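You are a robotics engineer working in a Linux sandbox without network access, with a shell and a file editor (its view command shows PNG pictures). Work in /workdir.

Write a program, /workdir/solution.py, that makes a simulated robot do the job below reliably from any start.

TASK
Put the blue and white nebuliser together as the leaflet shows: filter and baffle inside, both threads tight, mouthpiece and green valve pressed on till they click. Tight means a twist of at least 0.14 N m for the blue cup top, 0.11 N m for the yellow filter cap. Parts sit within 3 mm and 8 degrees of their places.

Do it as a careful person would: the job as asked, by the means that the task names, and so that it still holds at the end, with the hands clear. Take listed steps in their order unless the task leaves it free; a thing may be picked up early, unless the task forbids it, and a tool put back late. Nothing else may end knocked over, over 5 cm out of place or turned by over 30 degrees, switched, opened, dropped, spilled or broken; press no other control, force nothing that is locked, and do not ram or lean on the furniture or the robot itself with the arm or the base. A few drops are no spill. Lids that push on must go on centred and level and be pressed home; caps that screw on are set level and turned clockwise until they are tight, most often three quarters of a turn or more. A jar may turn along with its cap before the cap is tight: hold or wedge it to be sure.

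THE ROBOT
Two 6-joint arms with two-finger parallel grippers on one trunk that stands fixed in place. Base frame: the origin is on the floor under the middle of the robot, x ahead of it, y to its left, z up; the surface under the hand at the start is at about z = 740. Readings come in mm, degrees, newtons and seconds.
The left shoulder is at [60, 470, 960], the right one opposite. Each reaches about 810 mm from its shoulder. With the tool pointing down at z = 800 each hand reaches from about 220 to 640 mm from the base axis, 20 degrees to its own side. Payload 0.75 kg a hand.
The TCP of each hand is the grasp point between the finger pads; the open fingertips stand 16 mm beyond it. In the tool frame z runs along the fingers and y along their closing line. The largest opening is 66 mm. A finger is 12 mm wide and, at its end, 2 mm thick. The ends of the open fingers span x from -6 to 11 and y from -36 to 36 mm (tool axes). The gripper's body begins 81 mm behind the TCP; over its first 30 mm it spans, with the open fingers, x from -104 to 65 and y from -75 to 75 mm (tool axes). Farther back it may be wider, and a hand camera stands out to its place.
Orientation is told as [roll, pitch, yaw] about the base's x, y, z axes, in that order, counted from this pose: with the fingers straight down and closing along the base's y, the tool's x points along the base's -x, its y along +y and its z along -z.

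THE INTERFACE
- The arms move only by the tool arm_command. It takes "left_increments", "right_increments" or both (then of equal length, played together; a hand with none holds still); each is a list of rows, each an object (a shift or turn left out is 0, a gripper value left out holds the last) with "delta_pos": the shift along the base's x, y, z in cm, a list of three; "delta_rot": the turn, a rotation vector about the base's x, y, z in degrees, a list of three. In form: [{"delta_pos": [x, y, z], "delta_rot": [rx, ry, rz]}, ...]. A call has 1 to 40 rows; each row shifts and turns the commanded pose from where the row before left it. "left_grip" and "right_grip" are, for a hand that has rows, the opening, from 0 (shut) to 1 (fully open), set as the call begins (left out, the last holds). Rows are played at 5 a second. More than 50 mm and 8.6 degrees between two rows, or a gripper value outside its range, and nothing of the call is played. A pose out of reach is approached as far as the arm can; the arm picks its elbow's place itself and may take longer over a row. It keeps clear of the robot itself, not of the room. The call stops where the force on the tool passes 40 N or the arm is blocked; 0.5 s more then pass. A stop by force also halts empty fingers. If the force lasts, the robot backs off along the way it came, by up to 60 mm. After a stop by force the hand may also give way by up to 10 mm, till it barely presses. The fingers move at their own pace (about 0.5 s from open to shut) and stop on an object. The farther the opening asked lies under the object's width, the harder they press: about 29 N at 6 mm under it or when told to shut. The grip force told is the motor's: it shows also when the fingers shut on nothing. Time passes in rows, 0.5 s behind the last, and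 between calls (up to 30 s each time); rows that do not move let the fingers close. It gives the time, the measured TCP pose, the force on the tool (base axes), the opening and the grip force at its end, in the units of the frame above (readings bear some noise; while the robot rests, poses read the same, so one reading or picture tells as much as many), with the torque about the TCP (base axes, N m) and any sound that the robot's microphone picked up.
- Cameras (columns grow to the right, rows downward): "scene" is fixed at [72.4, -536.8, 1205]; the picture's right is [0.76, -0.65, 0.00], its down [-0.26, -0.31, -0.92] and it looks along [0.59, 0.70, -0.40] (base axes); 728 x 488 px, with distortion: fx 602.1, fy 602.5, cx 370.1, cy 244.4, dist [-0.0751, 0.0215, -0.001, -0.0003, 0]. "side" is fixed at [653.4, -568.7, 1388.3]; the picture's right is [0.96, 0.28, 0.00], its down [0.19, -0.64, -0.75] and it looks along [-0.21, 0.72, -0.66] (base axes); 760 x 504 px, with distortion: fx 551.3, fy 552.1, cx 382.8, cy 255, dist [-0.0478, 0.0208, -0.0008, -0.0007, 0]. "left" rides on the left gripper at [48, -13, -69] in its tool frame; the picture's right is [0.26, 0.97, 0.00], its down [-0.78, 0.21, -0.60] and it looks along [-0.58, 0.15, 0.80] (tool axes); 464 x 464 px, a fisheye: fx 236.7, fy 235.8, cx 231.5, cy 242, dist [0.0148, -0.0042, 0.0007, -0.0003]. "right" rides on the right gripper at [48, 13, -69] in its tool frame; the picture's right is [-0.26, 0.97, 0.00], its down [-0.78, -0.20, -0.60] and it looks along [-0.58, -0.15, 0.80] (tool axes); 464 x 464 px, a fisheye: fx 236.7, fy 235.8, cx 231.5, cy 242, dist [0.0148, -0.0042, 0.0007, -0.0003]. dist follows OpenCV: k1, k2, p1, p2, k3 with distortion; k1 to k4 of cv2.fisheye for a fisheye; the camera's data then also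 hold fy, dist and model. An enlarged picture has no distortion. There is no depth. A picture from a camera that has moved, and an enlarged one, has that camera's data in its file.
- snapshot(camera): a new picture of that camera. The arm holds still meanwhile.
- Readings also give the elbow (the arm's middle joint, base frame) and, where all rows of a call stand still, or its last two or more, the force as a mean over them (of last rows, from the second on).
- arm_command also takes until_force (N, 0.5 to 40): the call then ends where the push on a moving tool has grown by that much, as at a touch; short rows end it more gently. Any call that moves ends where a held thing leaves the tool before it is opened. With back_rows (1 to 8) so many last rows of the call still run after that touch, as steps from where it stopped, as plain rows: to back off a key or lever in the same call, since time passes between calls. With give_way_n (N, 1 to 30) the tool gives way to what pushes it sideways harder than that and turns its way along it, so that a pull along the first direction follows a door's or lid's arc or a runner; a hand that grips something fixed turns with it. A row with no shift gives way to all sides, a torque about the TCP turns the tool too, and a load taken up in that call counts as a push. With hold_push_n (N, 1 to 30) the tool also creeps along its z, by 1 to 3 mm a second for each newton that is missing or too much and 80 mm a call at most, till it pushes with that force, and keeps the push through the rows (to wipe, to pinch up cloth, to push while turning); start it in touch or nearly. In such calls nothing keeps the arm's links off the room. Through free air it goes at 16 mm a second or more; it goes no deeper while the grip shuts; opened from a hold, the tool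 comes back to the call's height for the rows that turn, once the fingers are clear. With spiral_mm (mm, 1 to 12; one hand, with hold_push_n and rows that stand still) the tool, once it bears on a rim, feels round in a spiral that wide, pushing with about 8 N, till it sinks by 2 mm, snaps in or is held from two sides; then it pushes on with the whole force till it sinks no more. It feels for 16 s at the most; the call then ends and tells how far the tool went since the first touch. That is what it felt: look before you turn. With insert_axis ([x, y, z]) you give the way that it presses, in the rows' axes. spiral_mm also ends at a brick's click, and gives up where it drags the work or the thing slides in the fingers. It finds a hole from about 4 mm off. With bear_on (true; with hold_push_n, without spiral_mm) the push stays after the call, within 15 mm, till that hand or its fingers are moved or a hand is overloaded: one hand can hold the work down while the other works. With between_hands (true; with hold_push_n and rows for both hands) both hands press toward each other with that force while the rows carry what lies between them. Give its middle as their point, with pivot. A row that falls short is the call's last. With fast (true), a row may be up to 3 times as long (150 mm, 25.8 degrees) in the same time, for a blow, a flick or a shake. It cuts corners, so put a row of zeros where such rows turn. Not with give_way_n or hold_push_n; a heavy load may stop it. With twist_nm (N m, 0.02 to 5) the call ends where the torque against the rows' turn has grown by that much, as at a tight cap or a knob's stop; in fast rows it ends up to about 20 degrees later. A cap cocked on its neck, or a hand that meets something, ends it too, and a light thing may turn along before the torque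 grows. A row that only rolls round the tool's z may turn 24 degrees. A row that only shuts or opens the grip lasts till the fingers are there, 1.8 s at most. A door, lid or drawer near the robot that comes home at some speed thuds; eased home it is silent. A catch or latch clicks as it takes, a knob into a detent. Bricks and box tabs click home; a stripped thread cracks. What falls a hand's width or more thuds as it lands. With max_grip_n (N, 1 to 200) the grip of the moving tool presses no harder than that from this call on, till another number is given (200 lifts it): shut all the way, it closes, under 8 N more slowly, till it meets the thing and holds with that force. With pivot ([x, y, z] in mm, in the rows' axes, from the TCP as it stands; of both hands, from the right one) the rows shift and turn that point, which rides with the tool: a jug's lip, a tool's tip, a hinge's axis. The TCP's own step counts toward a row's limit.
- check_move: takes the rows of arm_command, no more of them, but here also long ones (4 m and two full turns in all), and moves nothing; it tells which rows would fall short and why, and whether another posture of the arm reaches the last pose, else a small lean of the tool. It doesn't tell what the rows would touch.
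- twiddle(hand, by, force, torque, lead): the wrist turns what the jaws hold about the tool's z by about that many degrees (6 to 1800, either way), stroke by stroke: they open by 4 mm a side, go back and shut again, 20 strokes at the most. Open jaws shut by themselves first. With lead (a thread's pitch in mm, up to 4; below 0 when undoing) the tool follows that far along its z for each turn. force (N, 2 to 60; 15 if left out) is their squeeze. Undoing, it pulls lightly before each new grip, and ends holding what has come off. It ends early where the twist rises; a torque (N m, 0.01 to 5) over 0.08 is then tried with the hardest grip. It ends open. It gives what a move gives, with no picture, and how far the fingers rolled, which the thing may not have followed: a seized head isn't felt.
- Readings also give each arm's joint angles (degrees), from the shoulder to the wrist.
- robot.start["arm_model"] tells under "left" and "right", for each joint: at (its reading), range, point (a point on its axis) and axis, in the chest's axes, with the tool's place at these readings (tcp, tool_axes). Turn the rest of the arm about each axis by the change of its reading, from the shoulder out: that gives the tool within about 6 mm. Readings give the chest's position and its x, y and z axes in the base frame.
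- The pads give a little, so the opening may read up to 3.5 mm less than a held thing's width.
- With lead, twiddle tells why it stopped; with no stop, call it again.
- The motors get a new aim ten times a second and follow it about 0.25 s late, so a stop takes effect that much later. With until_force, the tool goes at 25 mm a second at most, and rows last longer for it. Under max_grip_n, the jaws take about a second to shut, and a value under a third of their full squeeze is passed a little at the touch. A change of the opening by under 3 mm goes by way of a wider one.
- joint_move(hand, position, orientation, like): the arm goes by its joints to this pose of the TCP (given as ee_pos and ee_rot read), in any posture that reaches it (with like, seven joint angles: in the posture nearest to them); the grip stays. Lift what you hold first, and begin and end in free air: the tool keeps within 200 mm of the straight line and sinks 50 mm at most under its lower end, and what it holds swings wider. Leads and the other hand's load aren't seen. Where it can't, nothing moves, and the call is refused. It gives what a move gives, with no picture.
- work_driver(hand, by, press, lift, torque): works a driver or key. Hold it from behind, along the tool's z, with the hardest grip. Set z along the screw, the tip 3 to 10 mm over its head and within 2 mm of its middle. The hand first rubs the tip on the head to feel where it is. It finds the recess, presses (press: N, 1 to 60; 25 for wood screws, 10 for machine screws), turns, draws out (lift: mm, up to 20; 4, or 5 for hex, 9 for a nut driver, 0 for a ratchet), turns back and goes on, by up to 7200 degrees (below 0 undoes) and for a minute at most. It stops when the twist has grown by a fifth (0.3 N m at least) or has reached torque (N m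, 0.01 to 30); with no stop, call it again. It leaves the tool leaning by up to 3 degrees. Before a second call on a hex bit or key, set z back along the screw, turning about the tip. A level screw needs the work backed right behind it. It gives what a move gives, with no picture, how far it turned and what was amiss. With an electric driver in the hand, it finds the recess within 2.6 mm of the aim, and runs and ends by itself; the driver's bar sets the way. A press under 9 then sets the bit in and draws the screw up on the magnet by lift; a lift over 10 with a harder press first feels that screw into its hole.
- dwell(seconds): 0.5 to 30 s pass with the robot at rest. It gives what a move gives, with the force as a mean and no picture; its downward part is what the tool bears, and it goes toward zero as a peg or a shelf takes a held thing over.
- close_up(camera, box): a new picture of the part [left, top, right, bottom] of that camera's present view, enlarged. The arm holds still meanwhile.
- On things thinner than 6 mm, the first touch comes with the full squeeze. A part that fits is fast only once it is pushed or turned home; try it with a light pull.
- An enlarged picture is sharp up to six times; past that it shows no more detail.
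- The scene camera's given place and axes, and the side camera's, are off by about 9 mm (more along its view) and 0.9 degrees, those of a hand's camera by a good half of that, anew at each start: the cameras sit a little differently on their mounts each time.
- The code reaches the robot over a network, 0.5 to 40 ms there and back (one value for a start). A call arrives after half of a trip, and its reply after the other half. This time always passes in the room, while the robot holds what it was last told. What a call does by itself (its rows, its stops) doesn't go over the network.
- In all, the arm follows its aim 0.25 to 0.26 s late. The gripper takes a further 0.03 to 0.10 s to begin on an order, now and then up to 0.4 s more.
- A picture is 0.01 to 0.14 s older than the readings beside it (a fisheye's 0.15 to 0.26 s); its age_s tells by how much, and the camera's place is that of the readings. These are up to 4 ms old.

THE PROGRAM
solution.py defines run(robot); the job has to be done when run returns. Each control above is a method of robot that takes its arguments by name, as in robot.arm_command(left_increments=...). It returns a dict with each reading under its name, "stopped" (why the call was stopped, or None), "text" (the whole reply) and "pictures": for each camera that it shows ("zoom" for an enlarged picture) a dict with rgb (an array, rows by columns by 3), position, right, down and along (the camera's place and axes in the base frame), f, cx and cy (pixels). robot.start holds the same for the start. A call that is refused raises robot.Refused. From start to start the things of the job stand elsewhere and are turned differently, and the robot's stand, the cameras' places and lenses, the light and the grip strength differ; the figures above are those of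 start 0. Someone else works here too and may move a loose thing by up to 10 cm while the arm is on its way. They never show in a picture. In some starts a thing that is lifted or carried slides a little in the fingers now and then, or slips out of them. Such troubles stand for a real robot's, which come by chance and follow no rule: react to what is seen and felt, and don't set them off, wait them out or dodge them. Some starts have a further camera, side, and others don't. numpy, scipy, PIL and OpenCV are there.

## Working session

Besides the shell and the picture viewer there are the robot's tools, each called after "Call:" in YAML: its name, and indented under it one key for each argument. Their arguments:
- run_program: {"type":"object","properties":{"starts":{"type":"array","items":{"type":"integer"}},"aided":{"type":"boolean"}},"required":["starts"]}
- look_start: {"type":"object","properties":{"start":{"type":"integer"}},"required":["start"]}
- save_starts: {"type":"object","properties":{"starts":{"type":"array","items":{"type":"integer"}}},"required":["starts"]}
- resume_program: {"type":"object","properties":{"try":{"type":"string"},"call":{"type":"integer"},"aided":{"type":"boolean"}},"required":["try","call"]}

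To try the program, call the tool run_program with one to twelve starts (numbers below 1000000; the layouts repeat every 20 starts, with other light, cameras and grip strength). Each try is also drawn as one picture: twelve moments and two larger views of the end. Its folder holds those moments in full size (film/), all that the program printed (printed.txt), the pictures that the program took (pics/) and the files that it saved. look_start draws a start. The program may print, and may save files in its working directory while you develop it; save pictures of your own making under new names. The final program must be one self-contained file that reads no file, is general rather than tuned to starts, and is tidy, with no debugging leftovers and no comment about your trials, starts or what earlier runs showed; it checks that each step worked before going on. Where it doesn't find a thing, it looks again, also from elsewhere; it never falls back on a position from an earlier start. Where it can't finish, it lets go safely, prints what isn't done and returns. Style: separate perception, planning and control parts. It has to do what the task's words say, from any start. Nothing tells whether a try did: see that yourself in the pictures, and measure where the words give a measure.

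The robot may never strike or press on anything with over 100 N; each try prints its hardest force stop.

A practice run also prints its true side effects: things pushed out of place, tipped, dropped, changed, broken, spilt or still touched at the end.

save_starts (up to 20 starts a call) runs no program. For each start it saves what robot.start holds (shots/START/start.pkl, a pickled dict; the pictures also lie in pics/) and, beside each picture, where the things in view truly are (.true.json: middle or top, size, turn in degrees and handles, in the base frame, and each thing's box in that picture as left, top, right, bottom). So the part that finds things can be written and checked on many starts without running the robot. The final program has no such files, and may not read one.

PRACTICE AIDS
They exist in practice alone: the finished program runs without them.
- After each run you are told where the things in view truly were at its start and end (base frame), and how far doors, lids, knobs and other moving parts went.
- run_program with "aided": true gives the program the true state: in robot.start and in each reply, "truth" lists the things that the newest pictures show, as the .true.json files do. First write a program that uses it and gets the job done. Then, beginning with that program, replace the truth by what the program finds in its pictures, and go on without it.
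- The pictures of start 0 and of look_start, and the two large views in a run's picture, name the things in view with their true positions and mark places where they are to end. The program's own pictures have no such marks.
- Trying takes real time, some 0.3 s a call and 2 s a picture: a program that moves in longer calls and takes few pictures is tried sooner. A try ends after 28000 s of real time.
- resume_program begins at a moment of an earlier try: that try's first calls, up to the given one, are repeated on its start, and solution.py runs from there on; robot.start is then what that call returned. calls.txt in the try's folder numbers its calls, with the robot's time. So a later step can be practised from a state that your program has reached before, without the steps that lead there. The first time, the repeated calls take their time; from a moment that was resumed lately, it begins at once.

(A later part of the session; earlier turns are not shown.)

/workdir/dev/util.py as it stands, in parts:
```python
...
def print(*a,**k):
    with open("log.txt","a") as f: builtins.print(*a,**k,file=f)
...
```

Call:
run_program:
  starts: [53001,53122,53244,53366,53488,53509,53631,53753,53874,53996,54017,54139]

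```text
start 53001: the program ran to its end; ended at 806 s after 464 calls; force stops 0; side effects: none; picture: runs/048_start53001/film.png
truly, at the start (base frame, mm): nebuliser compressor middle [518.0, -23.0, 776.0], turned -66.0 degrees; white air filter middle [505.0, -205.0, 756.0], turned -90.0 degrees; medicine cup middle [584.0, 144.0, 775.0], turned -90.0 degrees; orange baffle middle [502.0, 144.0, 769.0], turned -90.0 degrees; yellow filter cap middle [585.0, -205.0, 757.0], turned -90.0 degrees; blue cup top middle [502.0, 237.0, 764.0], turned -90.0 degrees; white mouthpiece middle [579.0, 237.0, 765.0], turned -90.0 degrees; green valve cap middle [544.0, 192.0, 752.0], turned -90.0 degrees; air filter tray middle [545.0, -205.0, 746.0], turned -90.0 degrees; nebuliser parts tray middle [544.0, 192.0, 748.0], turned -90.0 degrees
truly, at the end (base frame, mm): nebuliser compressor middle [344.0, -24.0, 776.0], turned -64.0 degrees; white air filter middle [373.0, -65.0, 814.0], turned -125.0 degrees; medicine cup middle [335.0, 14.0, 817.0], turned -78.0 degrees; orange baffle middle [335.0, 14.0, 839.0], turned -70.0 degrees; yellow filter cap middle [373.0, -65.0, 816.0], turned -137.0 degrees; blue cup top middle [335.0, 14.0, 858.0], turned 98.0 degrees; white mouthpiece middle [320.0, 7.0, 888.0], turned -64.0 degrees; green valve cap middle [335.0, 14.0, 908.0], turned -105.0 degrees; air filter tray middle [545.0, -205.0, 746.0], turned -90.0 degrees; nebuliser parts tray middle [544.0, 192.0, 748.0], turned -90.0 degrees
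The nebuliser is put together.

start 53122: the program ran to its end; ended at 732 s after 427 calls; force stops 0; side effects: none; picture: runs/048_start53122/film.png
truly, at the start (base frame, mm): nebuliser compressor middle [547.0, -27.0, 776.0], turned -105.0 degrees; white air filter middle [505.0, -205.0, 756.0], turned -90.0 degrees; medicine cup middle [588.0, 152.0, 775.0], turned -86.0 degrees; orange baffle middle [506.0, 147.0, 769.0], turned -86.0 degrees; yellow filter cap middle [585.0, -205.0, 757.0], turned -90.0 degrees; blue cup top middle [501.0, 239.0, 764.0], turned -86.0 degrees; white mouthpiece middle [577.0, 244.0, 765.0], turned -86.0 degrees; green valve cap middle [545.0, 197.0, 752.0], turned -86.0 degrees; air filter tray middle [545.0, -205.0, 746.0], turned -90.0 degrees; nebuliser parts tray middle [545.0, 197.0, 748.0], turned -86.0 degrees
truly, at the end (base frame, mm): nebuliser compressor middle [315.0, -31.0, 776.0], turned -103.0 degrees; white air filter middle [311.0, -81.0, 814.0], turned -102.0 degrees; medicine cup middle [332.0, 4.0, 817.0], turned -75.0 degrees; orange baffle middle [332.0, 4.0, 839.0], turned -69.0 degrees; yellow filter cap middle [311.0, -81.0, 816.0], turned -112.0 degrees; blue cup top middle [332.0, 4.0, 858.0], turned 115.0 degrees; white mouthpiece middle [316.0, 8.0, 888.0], turned -104.0 degrees; green valve cap middle [332.0, 4.0, 908.0], turned -78.0 degrees; air filter tray middle [545.0, -205.0, 746.0], turned -90.0 degrees; nebuliser parts tray middle [545.0, 198.0, 748.0], turned -86.0 degrees
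truly, parts that move: baby oil bottle flip lid turns from 0 (shut) to 150 (open) degrees: -0 at the start, -0 to -0 on the way, -0 at the end
The nebuliser is put together.

start 53244: the program ran to its end; ended at 750 s after 436 calls; force stops 0; side effects: none; picture: runs/048_start53244/film.png
truly, at the start (base frame, mm): nebuliser compressor middle [529.0, -17.0, 776.0], turned -104.0 degrees; white air filter middle [505.0, -205.0, 756.0], turned -90.0 degrees; medicine cup middle [585.0, 147.0, 775.0], turned -90.0 degrees; orange baffle middle [503.0, 147.0, 769.0], turned -90.0 degrees; yellow filter cap middle [585.0, -205.0, 757.0], turned -90.0 degrees; blue cup top middle [503.0, 240.0, 764.0], turned -90.0 degrees; white mouthpiece middle [580.0, 240.0, 765.0], turned -90.0 degrees; green valve cap middle [545.0, 195.0, 752.0], turned -90.0 degrees; nebuliser parts tray middle [545.0, 195.0, 748.0], turned -90.0 degrees; air filter tray middle [545.0, -205.0, 746.0], turned -90.0 degrees
truly, at the end (base frame, mm): nebuliser compressor middle [319.0, -31.0, 776.0], turned -103.0 degrees; white air filter middle [316.0, -81.0, 814.0], turned -101.0 degrees; medicine cup middle [335.0, 5.0, 817.0], turned -77.0 degrees; orange baffle middle [335.0, 4.0, 839.0], turned -71.0 degrees; yellow filter cap middle [316.0, -81.0, 816.0], turned -111.0 degrees; blue cup top middle [335.0, 5.0, 858.0], turned 96.0 degrees; white mouthpiece middle [319.0, 8.0, 888.0], turned -103.0 degrees; green valve cap middle [335.0, 5.0, 908.0], turned -80.0 degrees; nebuliser parts tray middle [545.0, 195.0, 748.0], turned -90.0 degrees; air filter tray middle [545.0, -205.0, 746.0], turned -90.0 degrees
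The nebuliser is put together.

start 53366: the program ran to its end; ended at 756 s after 445 calls; force stops 0; side effects: none; picture: runs/048_start53366/film.png
truly, at the start (base frame, mm): nebuliser compressor middle [564.0, -37.0, 776.0], turned -81.0 degrees; white air filter middle [505.0, -205.0, 756.0], turned -90.0 degrees; medicine cup middle [585.0, 147.0, 775.0], turned -90.0 degrees; orange baffle middle [503.0, 147.0, 769.0], turned -90.0 degrees; yellow filter cap middle [585.0, -205.0, 757.0], turned -90.0 degrees; blue cup top middle [503.0, 240.0, 764.0], turned -90.0 degrees; white mouthpiece middle [580.0, 240.0, 765.0], turned -90.0 degrees; green valve cap middle [545.0, 195.0, 752.0], turned -90.0 degrees; nebuliser parts tray middle [545.0, 195.0, 748.0], turned -90.0 degrees; air filter tray middle [545.0, -205.0, 746.0], turned -90.0 degrees
truly, at the end (base frame, mm): nebuliser compressor middle [329.0, -33.0, 776.0], turned -79.0 degrees; white air filter middle [347.0, -80.0, 814.0], turned -103.0 degrees; medicine cup middle [329.0, 5.0, 817.0], turned -79.0 degrees; orange baffle middle [330.0, 5.0, 839.0], turned -73.0 degrees; yellow filter cap middle [346.0, -80.0, 816.0], turned -113.0 degrees; blue cup top middle [329.0, 5.0, 858.0], turned 98.0 degrees; white mouthpiece middle [312.0, 2.0, 888.0], turned -79.0 degrees; green valve cap middle [329.0, 5.0, 908.0], turned -80.0 degrees; air filter tray middle [545.0, -205.0, 746.0], turned -90.0 degrees; nebuliser parts tray middle [544.0, 195.0, 748.0], turned -90.0 degrees
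The nebuliser is put together.

start 53488: the program ran to its end; ended at 753 s after 442 calls; force stops 0; side effects: none; picture: runs/048_start53488/film.png
truly, at the start (base frame, mm): nebuliser compressor middle [535.0, -28.0, 776.0], turned -79.0 degrees; white air filter middle [490.0, -207.0, 756.0], turned -87.0 degrees; medicine cup middle [582.0, 149.0, 775.0], turned -88.0 degrees; orange baffle middle [500.0, 146.0, 769.0], turned -88.0 degrees; yellow filter cap middle [570.0, -204.0, 757.0], turned -87.0 degrees; blue cup top middle [496.0, 239.0, 764.0], turned -88.0 degrees; white mouthpiece middle [573.0, 242.0, 765.0], turned -88.0 degrees; green valve cap middle [540.0, 196.0, 752.0], turned -88.0 degrees; air filter tray middle [530.0, -206.0, 746.0], turned -87.0 degrees; nebuliser parts tray middle [540.0, 196.0, 748.0], turned -88.0 degrees
truly, at the end (base frame, mm): nebuliser compressor middle [326.0, -31.0, 776.0], turned -78.0 degrees; white air filter middle [344.0, -78.0, 814.0], turned -99.0 degrees; medicine cup middle [326.0, 7.0, 817.0], turned -77.0 degrees; orange baffle middle [326.0, 7.0, 839.0], turned -69.0 degrees; yellow filter cap middle [344.0, -78.0, 816.0], turned -95.0 degrees; blue cup top middle [326.0, 7.0, 858.0], turned 100.0 degrees; white mouthpiece middle [310.0, 4.0, 888.0], turned -79.0 degrees; green valve cap middle [326.0, 7.0, 908.0], turned -78.0 degrees; air filter tray middle [530.0, -206.0, 746.0], turned -87.0 degrees; nebuliser parts tray middle [541.0, 195.0, 748.0], turned -88.0 degrees
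The nebuliser is put together.

start 53509: the program ran to its end; ended at 780 s after 457 calls; force stops 0; side effects: none; picture: runs/048_start53509/film.png
truly, at the start (base frame, mm): nebuliser compressor middle [542.0, -27.0, 776.0], turned -115.0 degrees; white air filter middle [505.0, -205.0, 756.0], turned -90.0 degrees; medicine cup middle [585.0, 147.0, 775.0], turned -90.0 degrees; orange baffle middle [503.0, 147.0, 769.0], turned -90.0 degrees; yellow filter cap middle [585.0, -205.0, 757.0], turned -90.0 degrees; blue cup top middle [503.0, 240.0, 764.0], turned -90.0 degrees; white mouthpiece middle [580.0, 240.0, 765.0], turned -90.0 degrees; green valve cap middle [545.0, 195.0, 752.0], turned -90.0 degrees; nebuliser parts tray middle [545.0, 195.0, 748.0], turned -90.0 degrees; air filter tray middle [545.0, -205.0, 746.0], turned -90.0 degrees
truly, at the end (base frame, mm): nebuliser compressor middle [312.0, -24.0, 776.0], turned -114.0 degrees; white air filter middle [300.0, -73.0, 814.0], turned -103.0 degrees; medicine cup middle [335.0, 8.0, 817.0], turned -78.0 degrees; orange baffle middle [335.0, 7.0, 839.0], turned -78.0 degrees; yellow filter cap middle [299.0, -73.0, 816.0], turned -119.0 degrees; blue cup top middle [335.0, 8.0, 858.0], turned 92.0 degrees; white mouthpiece middle [320.0, 15.0, 888.0], turned -116.0 degrees; green valve cap middle [335.0, 8.0, 908.0], turned -81.0 degrees; air filter tray middle [545.0, -205.0, 746.0], turned -90.0 degrees; nebuliser parts tray middle [543.0, 196.0, 748.0], turned -90.0 degrees
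The nebuliser is put together.

start 53631: the program ran to its end; ended at 751 s after 433 calls; force stops 0; side effects: none; picture: runs/048_start53631/film.png
truly, at the start (base frame, mm): nebuliser compressor middle [540.0, -35.0, 776.0], turned -82.0 degrees; white air filter middle [505.0, -205.0, 756.0], turned -90.0 degrees; medicine cup middle [585.0, 147.0, 775.0], turned -90.0 degrees; orange baffle middle [503.0, 147.0, 769.0], turned -90.0 degrees; yellow filter cap middle [585.0, -205.0, 757.0], turned -90.0 degrees; blue cup top middle [503.0, 240.0, 764.0], turned -90.0 degrees; white mouthpiece middle [580.0, 240.0, 765.0], turned -90.0 degrees; green valve cap middle [545.0, 195.0, 752.0], turned -90.0 degrees; air filter tray middle [545.0, -205.0, 746.0], turned -90.0 degrees; nebuliser parts tray middle [545.0, 195.0, 748.0], turned -90.0 degrees
truly, at the end (base frame, mm): nebuliser compressor middle [326.0, -26.0, 776.0], turned -79.0 degrees; white air filter middle [343.0, -74.0, 814.0], turned -101.0 degrees; medicine cup middle [326.0, 13.0, 817.0], turned -79.0 degrees; orange baffle middle [326.0, 13.0, 839.0], turned -74.0 degrees; yellow filter cap middle [343.0, -74.0, 816.0], turned -99.0 degrees; blue cup top middle [326.0, 13.0, 858.0], turned 96.0 degrees; white mouthpiece middle [310.0, 10.0, 888.0], turned -80.0 degrees; green valve cap middle [326.0, 13.0, 908.0], turned -82.0 degrees; air filter tray middle [545.0, -205.0, 746.0], turned -90.0 degrees; nebuliser parts tray middle [545.0, 195.0, 748.0], turned -90.0 degrees
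truly, parts that move: baby oil bottle flip lid turns from 0 (shut) to 150 (open) degrees: -0 at the start, -0 to -0 on the way, -0 at the end
The nebuliser is put together.

start 53753: the program ran to its end; ended at 815 s after 468 calls; force stops 0; side effects: none; picture: runs/048_start53753/film.png
truly, at the start (base frame, mm): nebuliser compressor middle [547.0, -39.0, 776.0], turned -88.0 degrees; white air filter middle [505.0, -205.0, 756.0], turned -90.0 degrees; medicine cup middle [585.0, 147.0, 775.0], turned -90.0 degrees; orange baffle middle [503.0, 147.0, 769.0], turned -90.0 degrees; yellow filter cap middle [585.0, -205.0, 757.0], turned -90.0 degrees; blue cup top middle [503.0, 240.0, 764.0], turned -90.0 degrees; white mouthpiece middle [580.0, 240.0, 765.0], turned -90.0 degrees; green valve cap middle [545.0, 195.0, 752.0], turned -90.0 degrees; air filter tray middle [545.0, -205.0, 746.0], turned -90.0 degrees; nebuliser parts tray middle [545.0, 195.0, 748.0], turned -90.0 degrees
truly, at the end (base frame, mm): nebuliser compressor middle [324.0, -29.0, 776.0], turned -87.0 degrees; white air filter middle [335.0, -78.0, 814.0], turned -101.0 degrees; medicine cup middle [331.0, 10.0, 817.0], turned -78.0 degrees; orange baffle middle [331.0, 10.0, 839.0], turned -70.0 degrees; yellow filter cap middle [335.0, -78.0, 816.0], turned -96.0 degrees; blue cup top middle [331.0, 10.0, 858.0], turned 98.0 degrees; white mouthpiece middle [314.0, 9.0, 888.0], turned -87.0 degrees; green valve cap middle [331.0, 10.0, 908.0], turned -80.0 degrees; air filter tray middle [545.0, -205.0, 746.0], turned -90.0 degrees; nebuliser parts tray middle [544.0, 195.0, 748.0], turned -90.0 degrees
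The nebuliser is put together.

start 53874: the program ran to its end; ended at 757 s after 438 calls; force stops 0; side effects: none; picture: runs/048_start53874/film.png
truly, at the start (base frame, mm): nebuliser compressor middle [539.0, -17.0, 776.0], turned -92.0 degrees; white air filter middle [505.0, -205.0, 756.0], turned -90.0 degrees; medicine cup middle [580.0, 140.0, 775.0], turned -95.0 degrees; orange baffle middle [498.0, 147.0, 769.0], turned -95.0 degrees; yellow filter cap middle [585.0, -205.0, 757.0], turned -90.0 degrees; blue cup top middle [507.0, 240.0, 764.0], turned -95.0 degrees; white mouthpiece middle [584.0, 233.0, 765.0], turned -95.0 degrees; green valve cap middle [545.0, 191.0, 752.0], turned -95.0 degrees; air filter tray middle [545.0, -205.0, 746.0], turned -90.0 degrees; nebuliser parts tray middle [545.0, 191.0, 748.0], turned -95.0 degrees
truly, at the end (base frame, mm): nebuliser compressor middle [317.0, -36.0, 776.0], turned -91.0 degrees; white air filter middle [325.0, -86.0, 814.0], turned -102.0 degrees; medicine cup middle [326.0, 2.0, 817.0], turned -83.0 degrees; orange baffle middle [326.0, 1.0, 839.0], turned -79.0 degrees; yellow filter cap middle [324.0, -86.0, 816.0], turned -99.0 degrees; blue cup top middle [326.0, 2.0, 858.0], turned 90.0 degrees; white mouthpiece middle [309.0, 2.0, 888.0], turned -91.0 degrees; green valve cap middle [326.0, 2.0, 908.0], turned -87.0 degrees; nebuliser parts tray middle [543.0, 191.0, 748.0], turned -95.0 degrees; air filter tray middle [545.0, -205.0, 746.0], turned -90.0 degrees
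The nebuliser is put together.

start 53996: the program ran to its end; ended at 756 s after 446 calls; force stops 0; side effects: none; picture: runs/048_start53996/film.png
truly, at the start (base frame, mm): nebuliser compressor middle [519.0, -3.0, 776.0], turned -92.0 degrees; white air filter middle [505.0, -205.0, 756.0], turned -90.0 degrees; medicine cup middle [585.0, 147.0, 775.0], turned -90.0 degrees; orange baffle middle [503.0, 147.0, 769.0], turned -90.0 degrees; yellow filter cap middle [585.0, -205.0, 757.0], turned -90.0 degrees; blue cup top middle [503.0, 240.0, 764.0], turned -90.0 degrees; white mouthpiece middle [580.0, 240.0, 765.0], turned -90.0 degrees; green valve cap middle [545.0, 195.0, 752.0], turned -90.0 degrees; nebuliser parts tray middle [545.0, 195.0, 748.0], turned -90.0 degrees
truly, at the end (base frame, mm): nebuliser compressor middle [316.0, -41.0, 776.0], turned -91.0 degrees; white air filter middle [324.0, -90.0, 814.0], turned -102.0 degrees; medicine cup middle [325.0, -2.0, 817.0], turned -76.0 degrees; orange baffle middle [325.0, -2.0, 839.0], turned -75.0 degrees; yellow filter cap middle [324.0, -91.0, 816.0], turned -96.0 degrees; blue cup top middle [325.0, -2.0, 858.0], turned 90.0 degrees; white mouthpiece middle [308.0, -2.0, 888.0], turned -93.0 degrees; green valve cap middle [325.0, -2.0, 908.0], turned -82.0 degrees; nebuliser parts tray middle [545.0, 195.0, 748.0], turned -90.0 degrees; air filter tray middle [545.0, -205.0, 746.0], turned -90.0 degrees
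truly, parts that move: baby oil bottle flip lid turns from 0 (shut) to 150 (open) degrees: -0 at the start, -0 to -0 on the way, -0 at the end
The nebuliser is put together.

start 54017: the program ran to its end; ended at 748 s after 440 calls; force stops 0; side effects: none; picture: runs/048_start54017/film.png
truly, at the start (base frame, mm): nebuliser compressor middle [520.0, -34.0, 776.0], turned -97.0 degrees; white air filter middle [505.0, -205.0, 756.0], turned -90.0 degrees; medicine cup middle [585.0, 147.0, 775.0], turned -90.0 degrees; orange baffle middle [503.0, 147.0, 769.0], turned -90.0 degrees; yellow filter cap middle [585.0, -205.0, 757.0], turned -90.0 degrees; blue cup top middle [503.0, 240.0, 764.0], turned -90.0 degrees; white mouthpiece middle [580.0, 240.0, 765.0], turned -90.0 degrees; green valve cap middle [545.0, 195.0, 752.0], turned -90.0 degrees; nebuliser parts tray middle [545.0, 195.0, 748.0], turned -90.0 degrees; air filter tray middle [545.0, -205.0, 746.0], turned -90.0 degrees
truly, at the end (base frame, mm): nebuliser compressor middle [331.0, -28.0, 776.0], turned -95.0 degrees; white air filter middle [335.0, -79.0, 814.0], turned -101.0 degrees; medicine cup middle [343.0, 8.0, 817.0], turned -78.0 degrees; orange baffle middle [344.0, 8.0, 839.0], turned -72.0 degrees; yellow filter cap middle [335.0, -79.0, 816.0], turned -111.0 degrees; blue cup top middle [343.0, 8.0, 858.0], turned 97.0 degrees; white mouthpiece middle [326.0, 10.0, 888.0], turned -96.0 degrees; green valve cap middle [343.0, 8.0, 908.0], turned -81.0 degrees; air filter tray middle [545.0, -205.0, 746.0], turned -90.0 degrees; nebuliser parts tray middle [545.0, 195.0, 748.0], turned -90.0 degrees
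truly, parts that move: baby oil bottle flip lid turns from 0 (shut) to 150 (open) degrees: -0 at the start, -0 to -0 on the way, -0 at the end
The nebuliser is put together.

start 54139: the program ran to its end; ended at 745 s after 447 calls; force stops 0; side effects: none; picture: runs/048_start54139/film.png
truly, at the start (base frame, mm): nebuliser compressor middle [550.0, -20.0, 776.0], turned -95.0 degrees; white air filter middle [505.0, -205.0, 756.0], turned -90.0 degrees; medicine cup middle [585.0, 147.0, 775.0], turned -90.0 degrees; orange baffle middle [503.0, 147.0, 769.0], turned -90.0 degrees; yellow filter cap middle [585.0, -205.0, 757.0], turned -90.0 degrees; blue cup top middle [503.0, 240.0, 764.0], turned -90.0 degrees; white mouthpiece middle [580.0, 240.0, 765.0], turned -90.0 degrees; green valve cap middle [545.0, 195.0, 752.0], turned -90.0 degrees; nebuliser parts tray middle [545.0, 195.0, 748.0], turned -90.0 degrees; air filter tray middle [545.0, -205.0, 746.0], turned -90.0 degrees
truly, at the end (base frame, mm): nebuliser compressor middle [324.0, -34.0, 776.0], turned -93.0 degrees; white air filter middle [329.0, -84.0, 814.0], turned -102.0 degrees; medicine cup middle [334.0, 3.0, 817.0], turned -77.0 degrees; orange baffle middle [334.0, 4.0, 839.0], turned -72.0 degrees; yellow filter cap middle [329.0, -85.0, 816.0], turned -112.0 degrees; blue cup top middle [334.0, 3.0, 858.0], turned 97.0 degrees; white mouthpiece middle [317.0, 4.0, 888.0], turned -93.0 degrees; green valve cap middle [334.0, 3.0, 908.0], turned -82.0 degrees; nebuliser parts tray middle [544.0, 196.0, 748.0], turned -90.0 degrees; air filter tray middle [545.0, -205.0, 746.0], turned -90.0 degrees
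The nebuliser is put together.
```

```bash
cd /workdir; cp solution.py old/final_solution.py; sed -n 215,365p runs/048_start53122/calls.txt | awk '{printf "%s:%s:%s  ", $1,$2,substr($4,1,4)} NR%8==0{print ""}'; echo; grep -n "truth" dev/truthslides.py | head; sed -n 1,40p dev/truthslides.py
```

```text
215:383.0:arm_  216:383.9:arm_  217:385.2:arm_  218:386.0:arm_  219:386.9:arm_  220:389.0:arm_  221:389.8:arm_  222:389.8:snap  
223:393.9:arm_  224:394.6:arm_  225:394.6:snap  226:397.1:arm_  227:397.8:arm_  228:397.8:snap  229:400.2:arm_  230:402.2:arm_  
231:404.1:arm_  232:406.0:arm_  233:408.0:arm_  234:409.9:arm_  235:411.3:arm_  236:413.3:arm_  237:415.2:arm_  238:419.2:arm_  
239:419.9:arm_  240:419.9:snap  241:421.7:arm_  242:422.4:arm_  243:422.4:snap  244:424.8:arm_  245:426.7:arm_  246:428.7:arm_  
247:430.6:arm_  248:432.5:arm_  249:433.5:arm_  250:434.4:arm_  251:435.3:arm_  252:436.3:arm_  253:437.2:arm_  254:438.1:arm_  
255:439.1:arm_  256:440.4:arm_  257:441.1:arm_  258:442.5:arm_  259:445.6:arm_  260:446.4:arm_  261:446.4:snap  262:448.9:arm_  
263:455.5:arm_  264:457.6:arm_  265:458.3:arm_  266:458.4:snap  267:460.5:arm_  268:461.3:arm_  269:461.3:snap  270:463.9:arm_  
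271:464.6:arm_  272:466.0:arm_  273:471.0:arm_  274:473.4:arm_  275:474.1:arm_  276:474.1:snap  277:476.8:arm_  278:477.5:arm_  
279:477.5:snap  280:480.3:arm_  281:482.2:arm_  282:483.0:arm_  283:484.4:arm_  284:489.6:arm_  285:490.3:arm_  286:492.0:arm_  
287:493.5:arm_  288:498.6:arm_  289:499.5:arm_  290:501.3:arm_  291:502.7:arm_  292:507.8:arm_  293:508.8:arm_  294:510.5:arm_  
295:511.9:arm_  296:517.1:arm_  297:517.8:arm_  298:519.5:arm_  299:521.0:arm_  300:526.1:arm_  301:527.0:arm_  302:528.8:arm_  
303:530.2:arm_  304:535.3:arm_  305:536.2:arm_  306:538.0:arm_  307:539.4:arm_  308:544.6:arm_  309:545.3:arm_  310:547.0:arm_  
311:548.5:arm_  312:553.7:arm_  313:554.6:arm_  314:556.4:arm_  315:558.1:arm_  316:563.2:arm_  317:564.1:arm_  318:565.9:arm_  
319:567.3:arm_  320:572.5:arm_  321:573.4:arm_  322:575.1:arm_  323:576.5:arm_  324:581.8:arm_  325:582.7:arm_  326:584.4:arm_  
327:586.0:arm_  328:591.7:arm_  329:592.9:arm_  330:594.0:arm_  331:595.1:arm_  332:596.2:arm_  333:597.4:arm_  334:598.5:arm_  
335:599.6:arm_  336:600.6:arm_  337:602.1:arm_  338:603.5:arm_  339:604.7:arm_  340:605.8:arm_  341:607.0:arm_  342:608.1:arm_  
343:608.8:arm_  344:609.7:arm_  345:612.1:arm_  346:612.9:join  347:617.6:arm_  348:618.4:arm_  349:619.3:arm_  350:621.6:arm_  
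351:622.4:join  352:623.1:arm_  353:623.1:snap  354:625.7:arm_  355:631.3:arm_  356:634.4:arm_  357:635.2:arm_  358:635.2:snap  
359:637.4:arm_  360:638.1:arm_  361:638.1:snap  362:640.2:arm_  363:642.1:arm_  364:644.0:arm_  365:645.9:arm_  
1:"""changes of held parts relative to the hand, from the logged truth"""
12:        fresh={t['name']:t for t in r.get('truth') or []}
"""changes of held parts relative to the hand, from the logged truth"""
import sys,glob,pickle,numpy as np
sys.path.insert(0,'/workdir/dev')
from scipy.spatial.transform import Rotation as Ro
W={'white air filter':14.5,'medicine cup':39.2,'orange baffle':8.4,'yellow filter cap':30.4,'blue cup top':43,'white mouthpiece':24.5,'green valve cap':21.1}
for d in sorted(sum([glob.glob('/workdir/runs/%s_start*'%a) for a in sys.argv[1:]],[])):
    try: L=pickle.load(open(d+'/log.pkl','rb'))
    except Exception: continue
    prev={}; out=[]; T={}; lifts=0
    for n,(name,k,r) in enumerate(L):
        if 'left_ee_pos' not in r: continue
        fresh={t['name']:t for t in r.get('truth') or []}
        for h in ('left','right'):
            p=np.array(r[h+'_ee_pos']); R=Ro.from_euler('xyz',r[h+'_ee_rot'],degrees=True)
            cur=None
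            for nm,w in W.items():
                t=fresh.get(nm)
                if t and r[h+'_grip_force']>10 and abs(r[h+'_gripper_width']-w)<2 and np.linalg.norm(np.array(t['centre'])-p)<45:
                    cur=(nm,R.inv().apply(np.array(t['centre'])-p),t['yaw']-r[h+'_ee_rot'][2],t.get('tilt'),p,np.array(r[h+'_ee_rot']))
            a=prev.get(h)
            if cur and a and a[0]==cur[0] and 'twist_nm' not in k and abs(r[h+'_torque'][2])<.15:
                dp=cur[1]-a[1]; dy=(cur[2]-a[2]+180)%360-180; far=np.linalg.norm(cur[4]-a[4])>150
                if cur[4][2]-a[4][2]>15 and a[4][2]<810: lifts+=1
                if np.linalg.norm(dp)>(6 if far else 2.6) or abs(dy)>(5 if far else 3): out.append('#%d %s d%s yaw %.0f tilt %s>%s z%.0f>%.0f'%(n,cur[0].split()[-1],np.round(dp,1),dy,a[3],cur[3],a[4][2],cur[4][2]))
            if cur or r[h+'_grip_force']<10: prev[h]=cur
    print(d.split('/')[-1],lifts,' | '.join(out)[:400])
```

```bash
cd /workdir; cat > solution.py <<'E'
def run(robot):
    s = robot.start
    print('torques', s['right_torque'], s['left_torque'], 'roll', s['right_joint angles'][-1], 'grip', s['right_grip_force'], s['left_grip_force'])
    seen = {}
    for cam in ('left', 'right', 'scene'):
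        for t in robot.snapshot(camera=cam).get('truth') or []:
            seen[t['name']] = t
    for n in ('medicine cup', 'blue cup top'):
        t = seen.get(n)
        print(n, t and (t['centre'], t['yaw'], t.get('tilt')))
E
```

```text
(no output)
```

Call:
resume_program:
  try: "048_start53122"
  call: 261
  aided: true

```text
start 53122: the program ran to its end; ended at 446 s after 3 calls; force stops 0; side effects: none; picture: runs/049_start53122/film.png
truly, at the start (base frame, mm): nebuliser compressor middle [547.0, -27.0, 776.0], turned -105.0 degrees; white air filter middle [505.0, -205.0, 756.0], turned -90.0 degrees; medicine cup middle [588.0, 152.0, 775.0], turned -86.0 degrees; orange baffle middle [506.0, 147.0, 769.0], turned -86.0 degrees; yellow filter cap middle [585.0, -205.0, 757.0], turned -90.0 degrees; blue cup top middle [501.0, 239.0, 764.0], turned -86.0 degrees; white mouthpiece middle [577.0, 244.0, 765.0], turned -86.0 degrees; green valve cap middle [545.0, 197.0, 752.0], turned -86.0 degrees; air filter tray middle [545.0, -205.0, 746.0], turned -90.0 degrees; nebuliser parts tray middle [545.0, 197.0, 748.0], turned -86.0 degrees
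truly, at the end (base frame, mm): nebuliser compressor middle [315.0, -30.0, 776.0], turned -103.0 degrees; white air filter middle [311.0, -80.0, 814.0], turned -101.0 degrees; medicine cup middle [331.0, 4.0, 817.0], turned -74.0 degrees; orange baffle middle [331.0, 4.0, 839.0], turned -67.0 degrees; yellow filter cap middle [311.0, -81.0, 816.0], turned -111.0 degrees; blue cup top middle [331.0, 4.0, 863.0], turned -64.0 degrees; white mouthpiece middle [578.0, 245.0, 765.0], turned -86.0 degrees; green valve cap middle [545.0, 197.0, 752.0], turned -86.0 degrees; nebuliser parts tray middle [546.0, 198.0, 748.0], turned -86.0 degrees; air filter tray middle [545.0, -205.0, 746.0], turned -90.0 degrees
torques [-0.01, 0.02, 0.02] [-0.07, 0.01, 0.02] roll 37.2 grip 0.1 0.2
medicine cup ([331.0, 4.0, 817.0], -74.0, 0)
blue cup top ([331.0, 4.0, 863.0], -64.0, 0)
```

Call:
resume_program:
  try: "048_start53122"
  call: 342
  aided: true

```text
start 53122: the program ran to its end; ended at 608 s after 3 calls; force stops 0; side effects: neb cup is still touched; neb top is still touched; picture: runs/050_start53122/film.png
truly, at the start (base frame, mm): nebuliser compressor middle [547.0, -27.0, 776.0], turned -105.0 degrees; white air filter middle [505.0, -205.0, 756.0], turned -90.0 degrees; medicine cup middle [588.0, 152.0, 775.0], turned -86.0 degrees; orange baffle middle [506.0, 147.0, 769.0], turned -86.0 degrees; yellow filter cap middle [585.0, -205.0, 757.0], turned -90.0 degrees; blue cup top middle [501.0, 239.0, 764.0], turned -86.0 degrees; white mouthpiece middle [577.0, 244.0, 765.0], turned -86.0 degrees; green valve cap middle [545.0, 197.0, 752.0], turned -86.0 degrees; air filter tray middle [545.0, -205.0, 746.0], turned -90.0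 degrees; nebuliser parts tray middle [545.0, 197.0, 748.0], turned -86.0 degrees
truly, at the end (base frame, mm): nebuliser compressor middle [315.0, -31.0, 776.0], turned -103.0 degrees; medicine cup middle [331.0, 5.0, 820.0], turned -75.0 degrees; yellow filter cap middle [311.0, -81.0, 816.0], turned -111.0 degrees; blue cup top middle [330.0, 5.0, 861.0], turned 115.0 degrees; white mouthpiece middle [578.0, 245.0, 765.0], turned -86.0 degrees; green valve cap middle [545.0, 197.0, 752.0], turned -86.0 degrees; nebuliser parts tray middle [546.0, 198.0, 748.0], turned -86.0 degrees; air filter tray middle [545.0, -205.0, 746.0], turned -90.0 degrees
torques [-0.04, 0.06, 0.33] [-0.06, 0.06, -0.21] roll -46.0 grip 33.2 32.8
medicine cup ([331.0, 5.0, 820.0], -75.0, 2)
blue cup top ([330.0, 5.0, 861.0], 115.0, 2)
```

```bash
cd /workdir; cp old/final_solution.py solution.py; cmp solution.py runs/048_start53122/solution.py && echo restored
```

```text
restored
```

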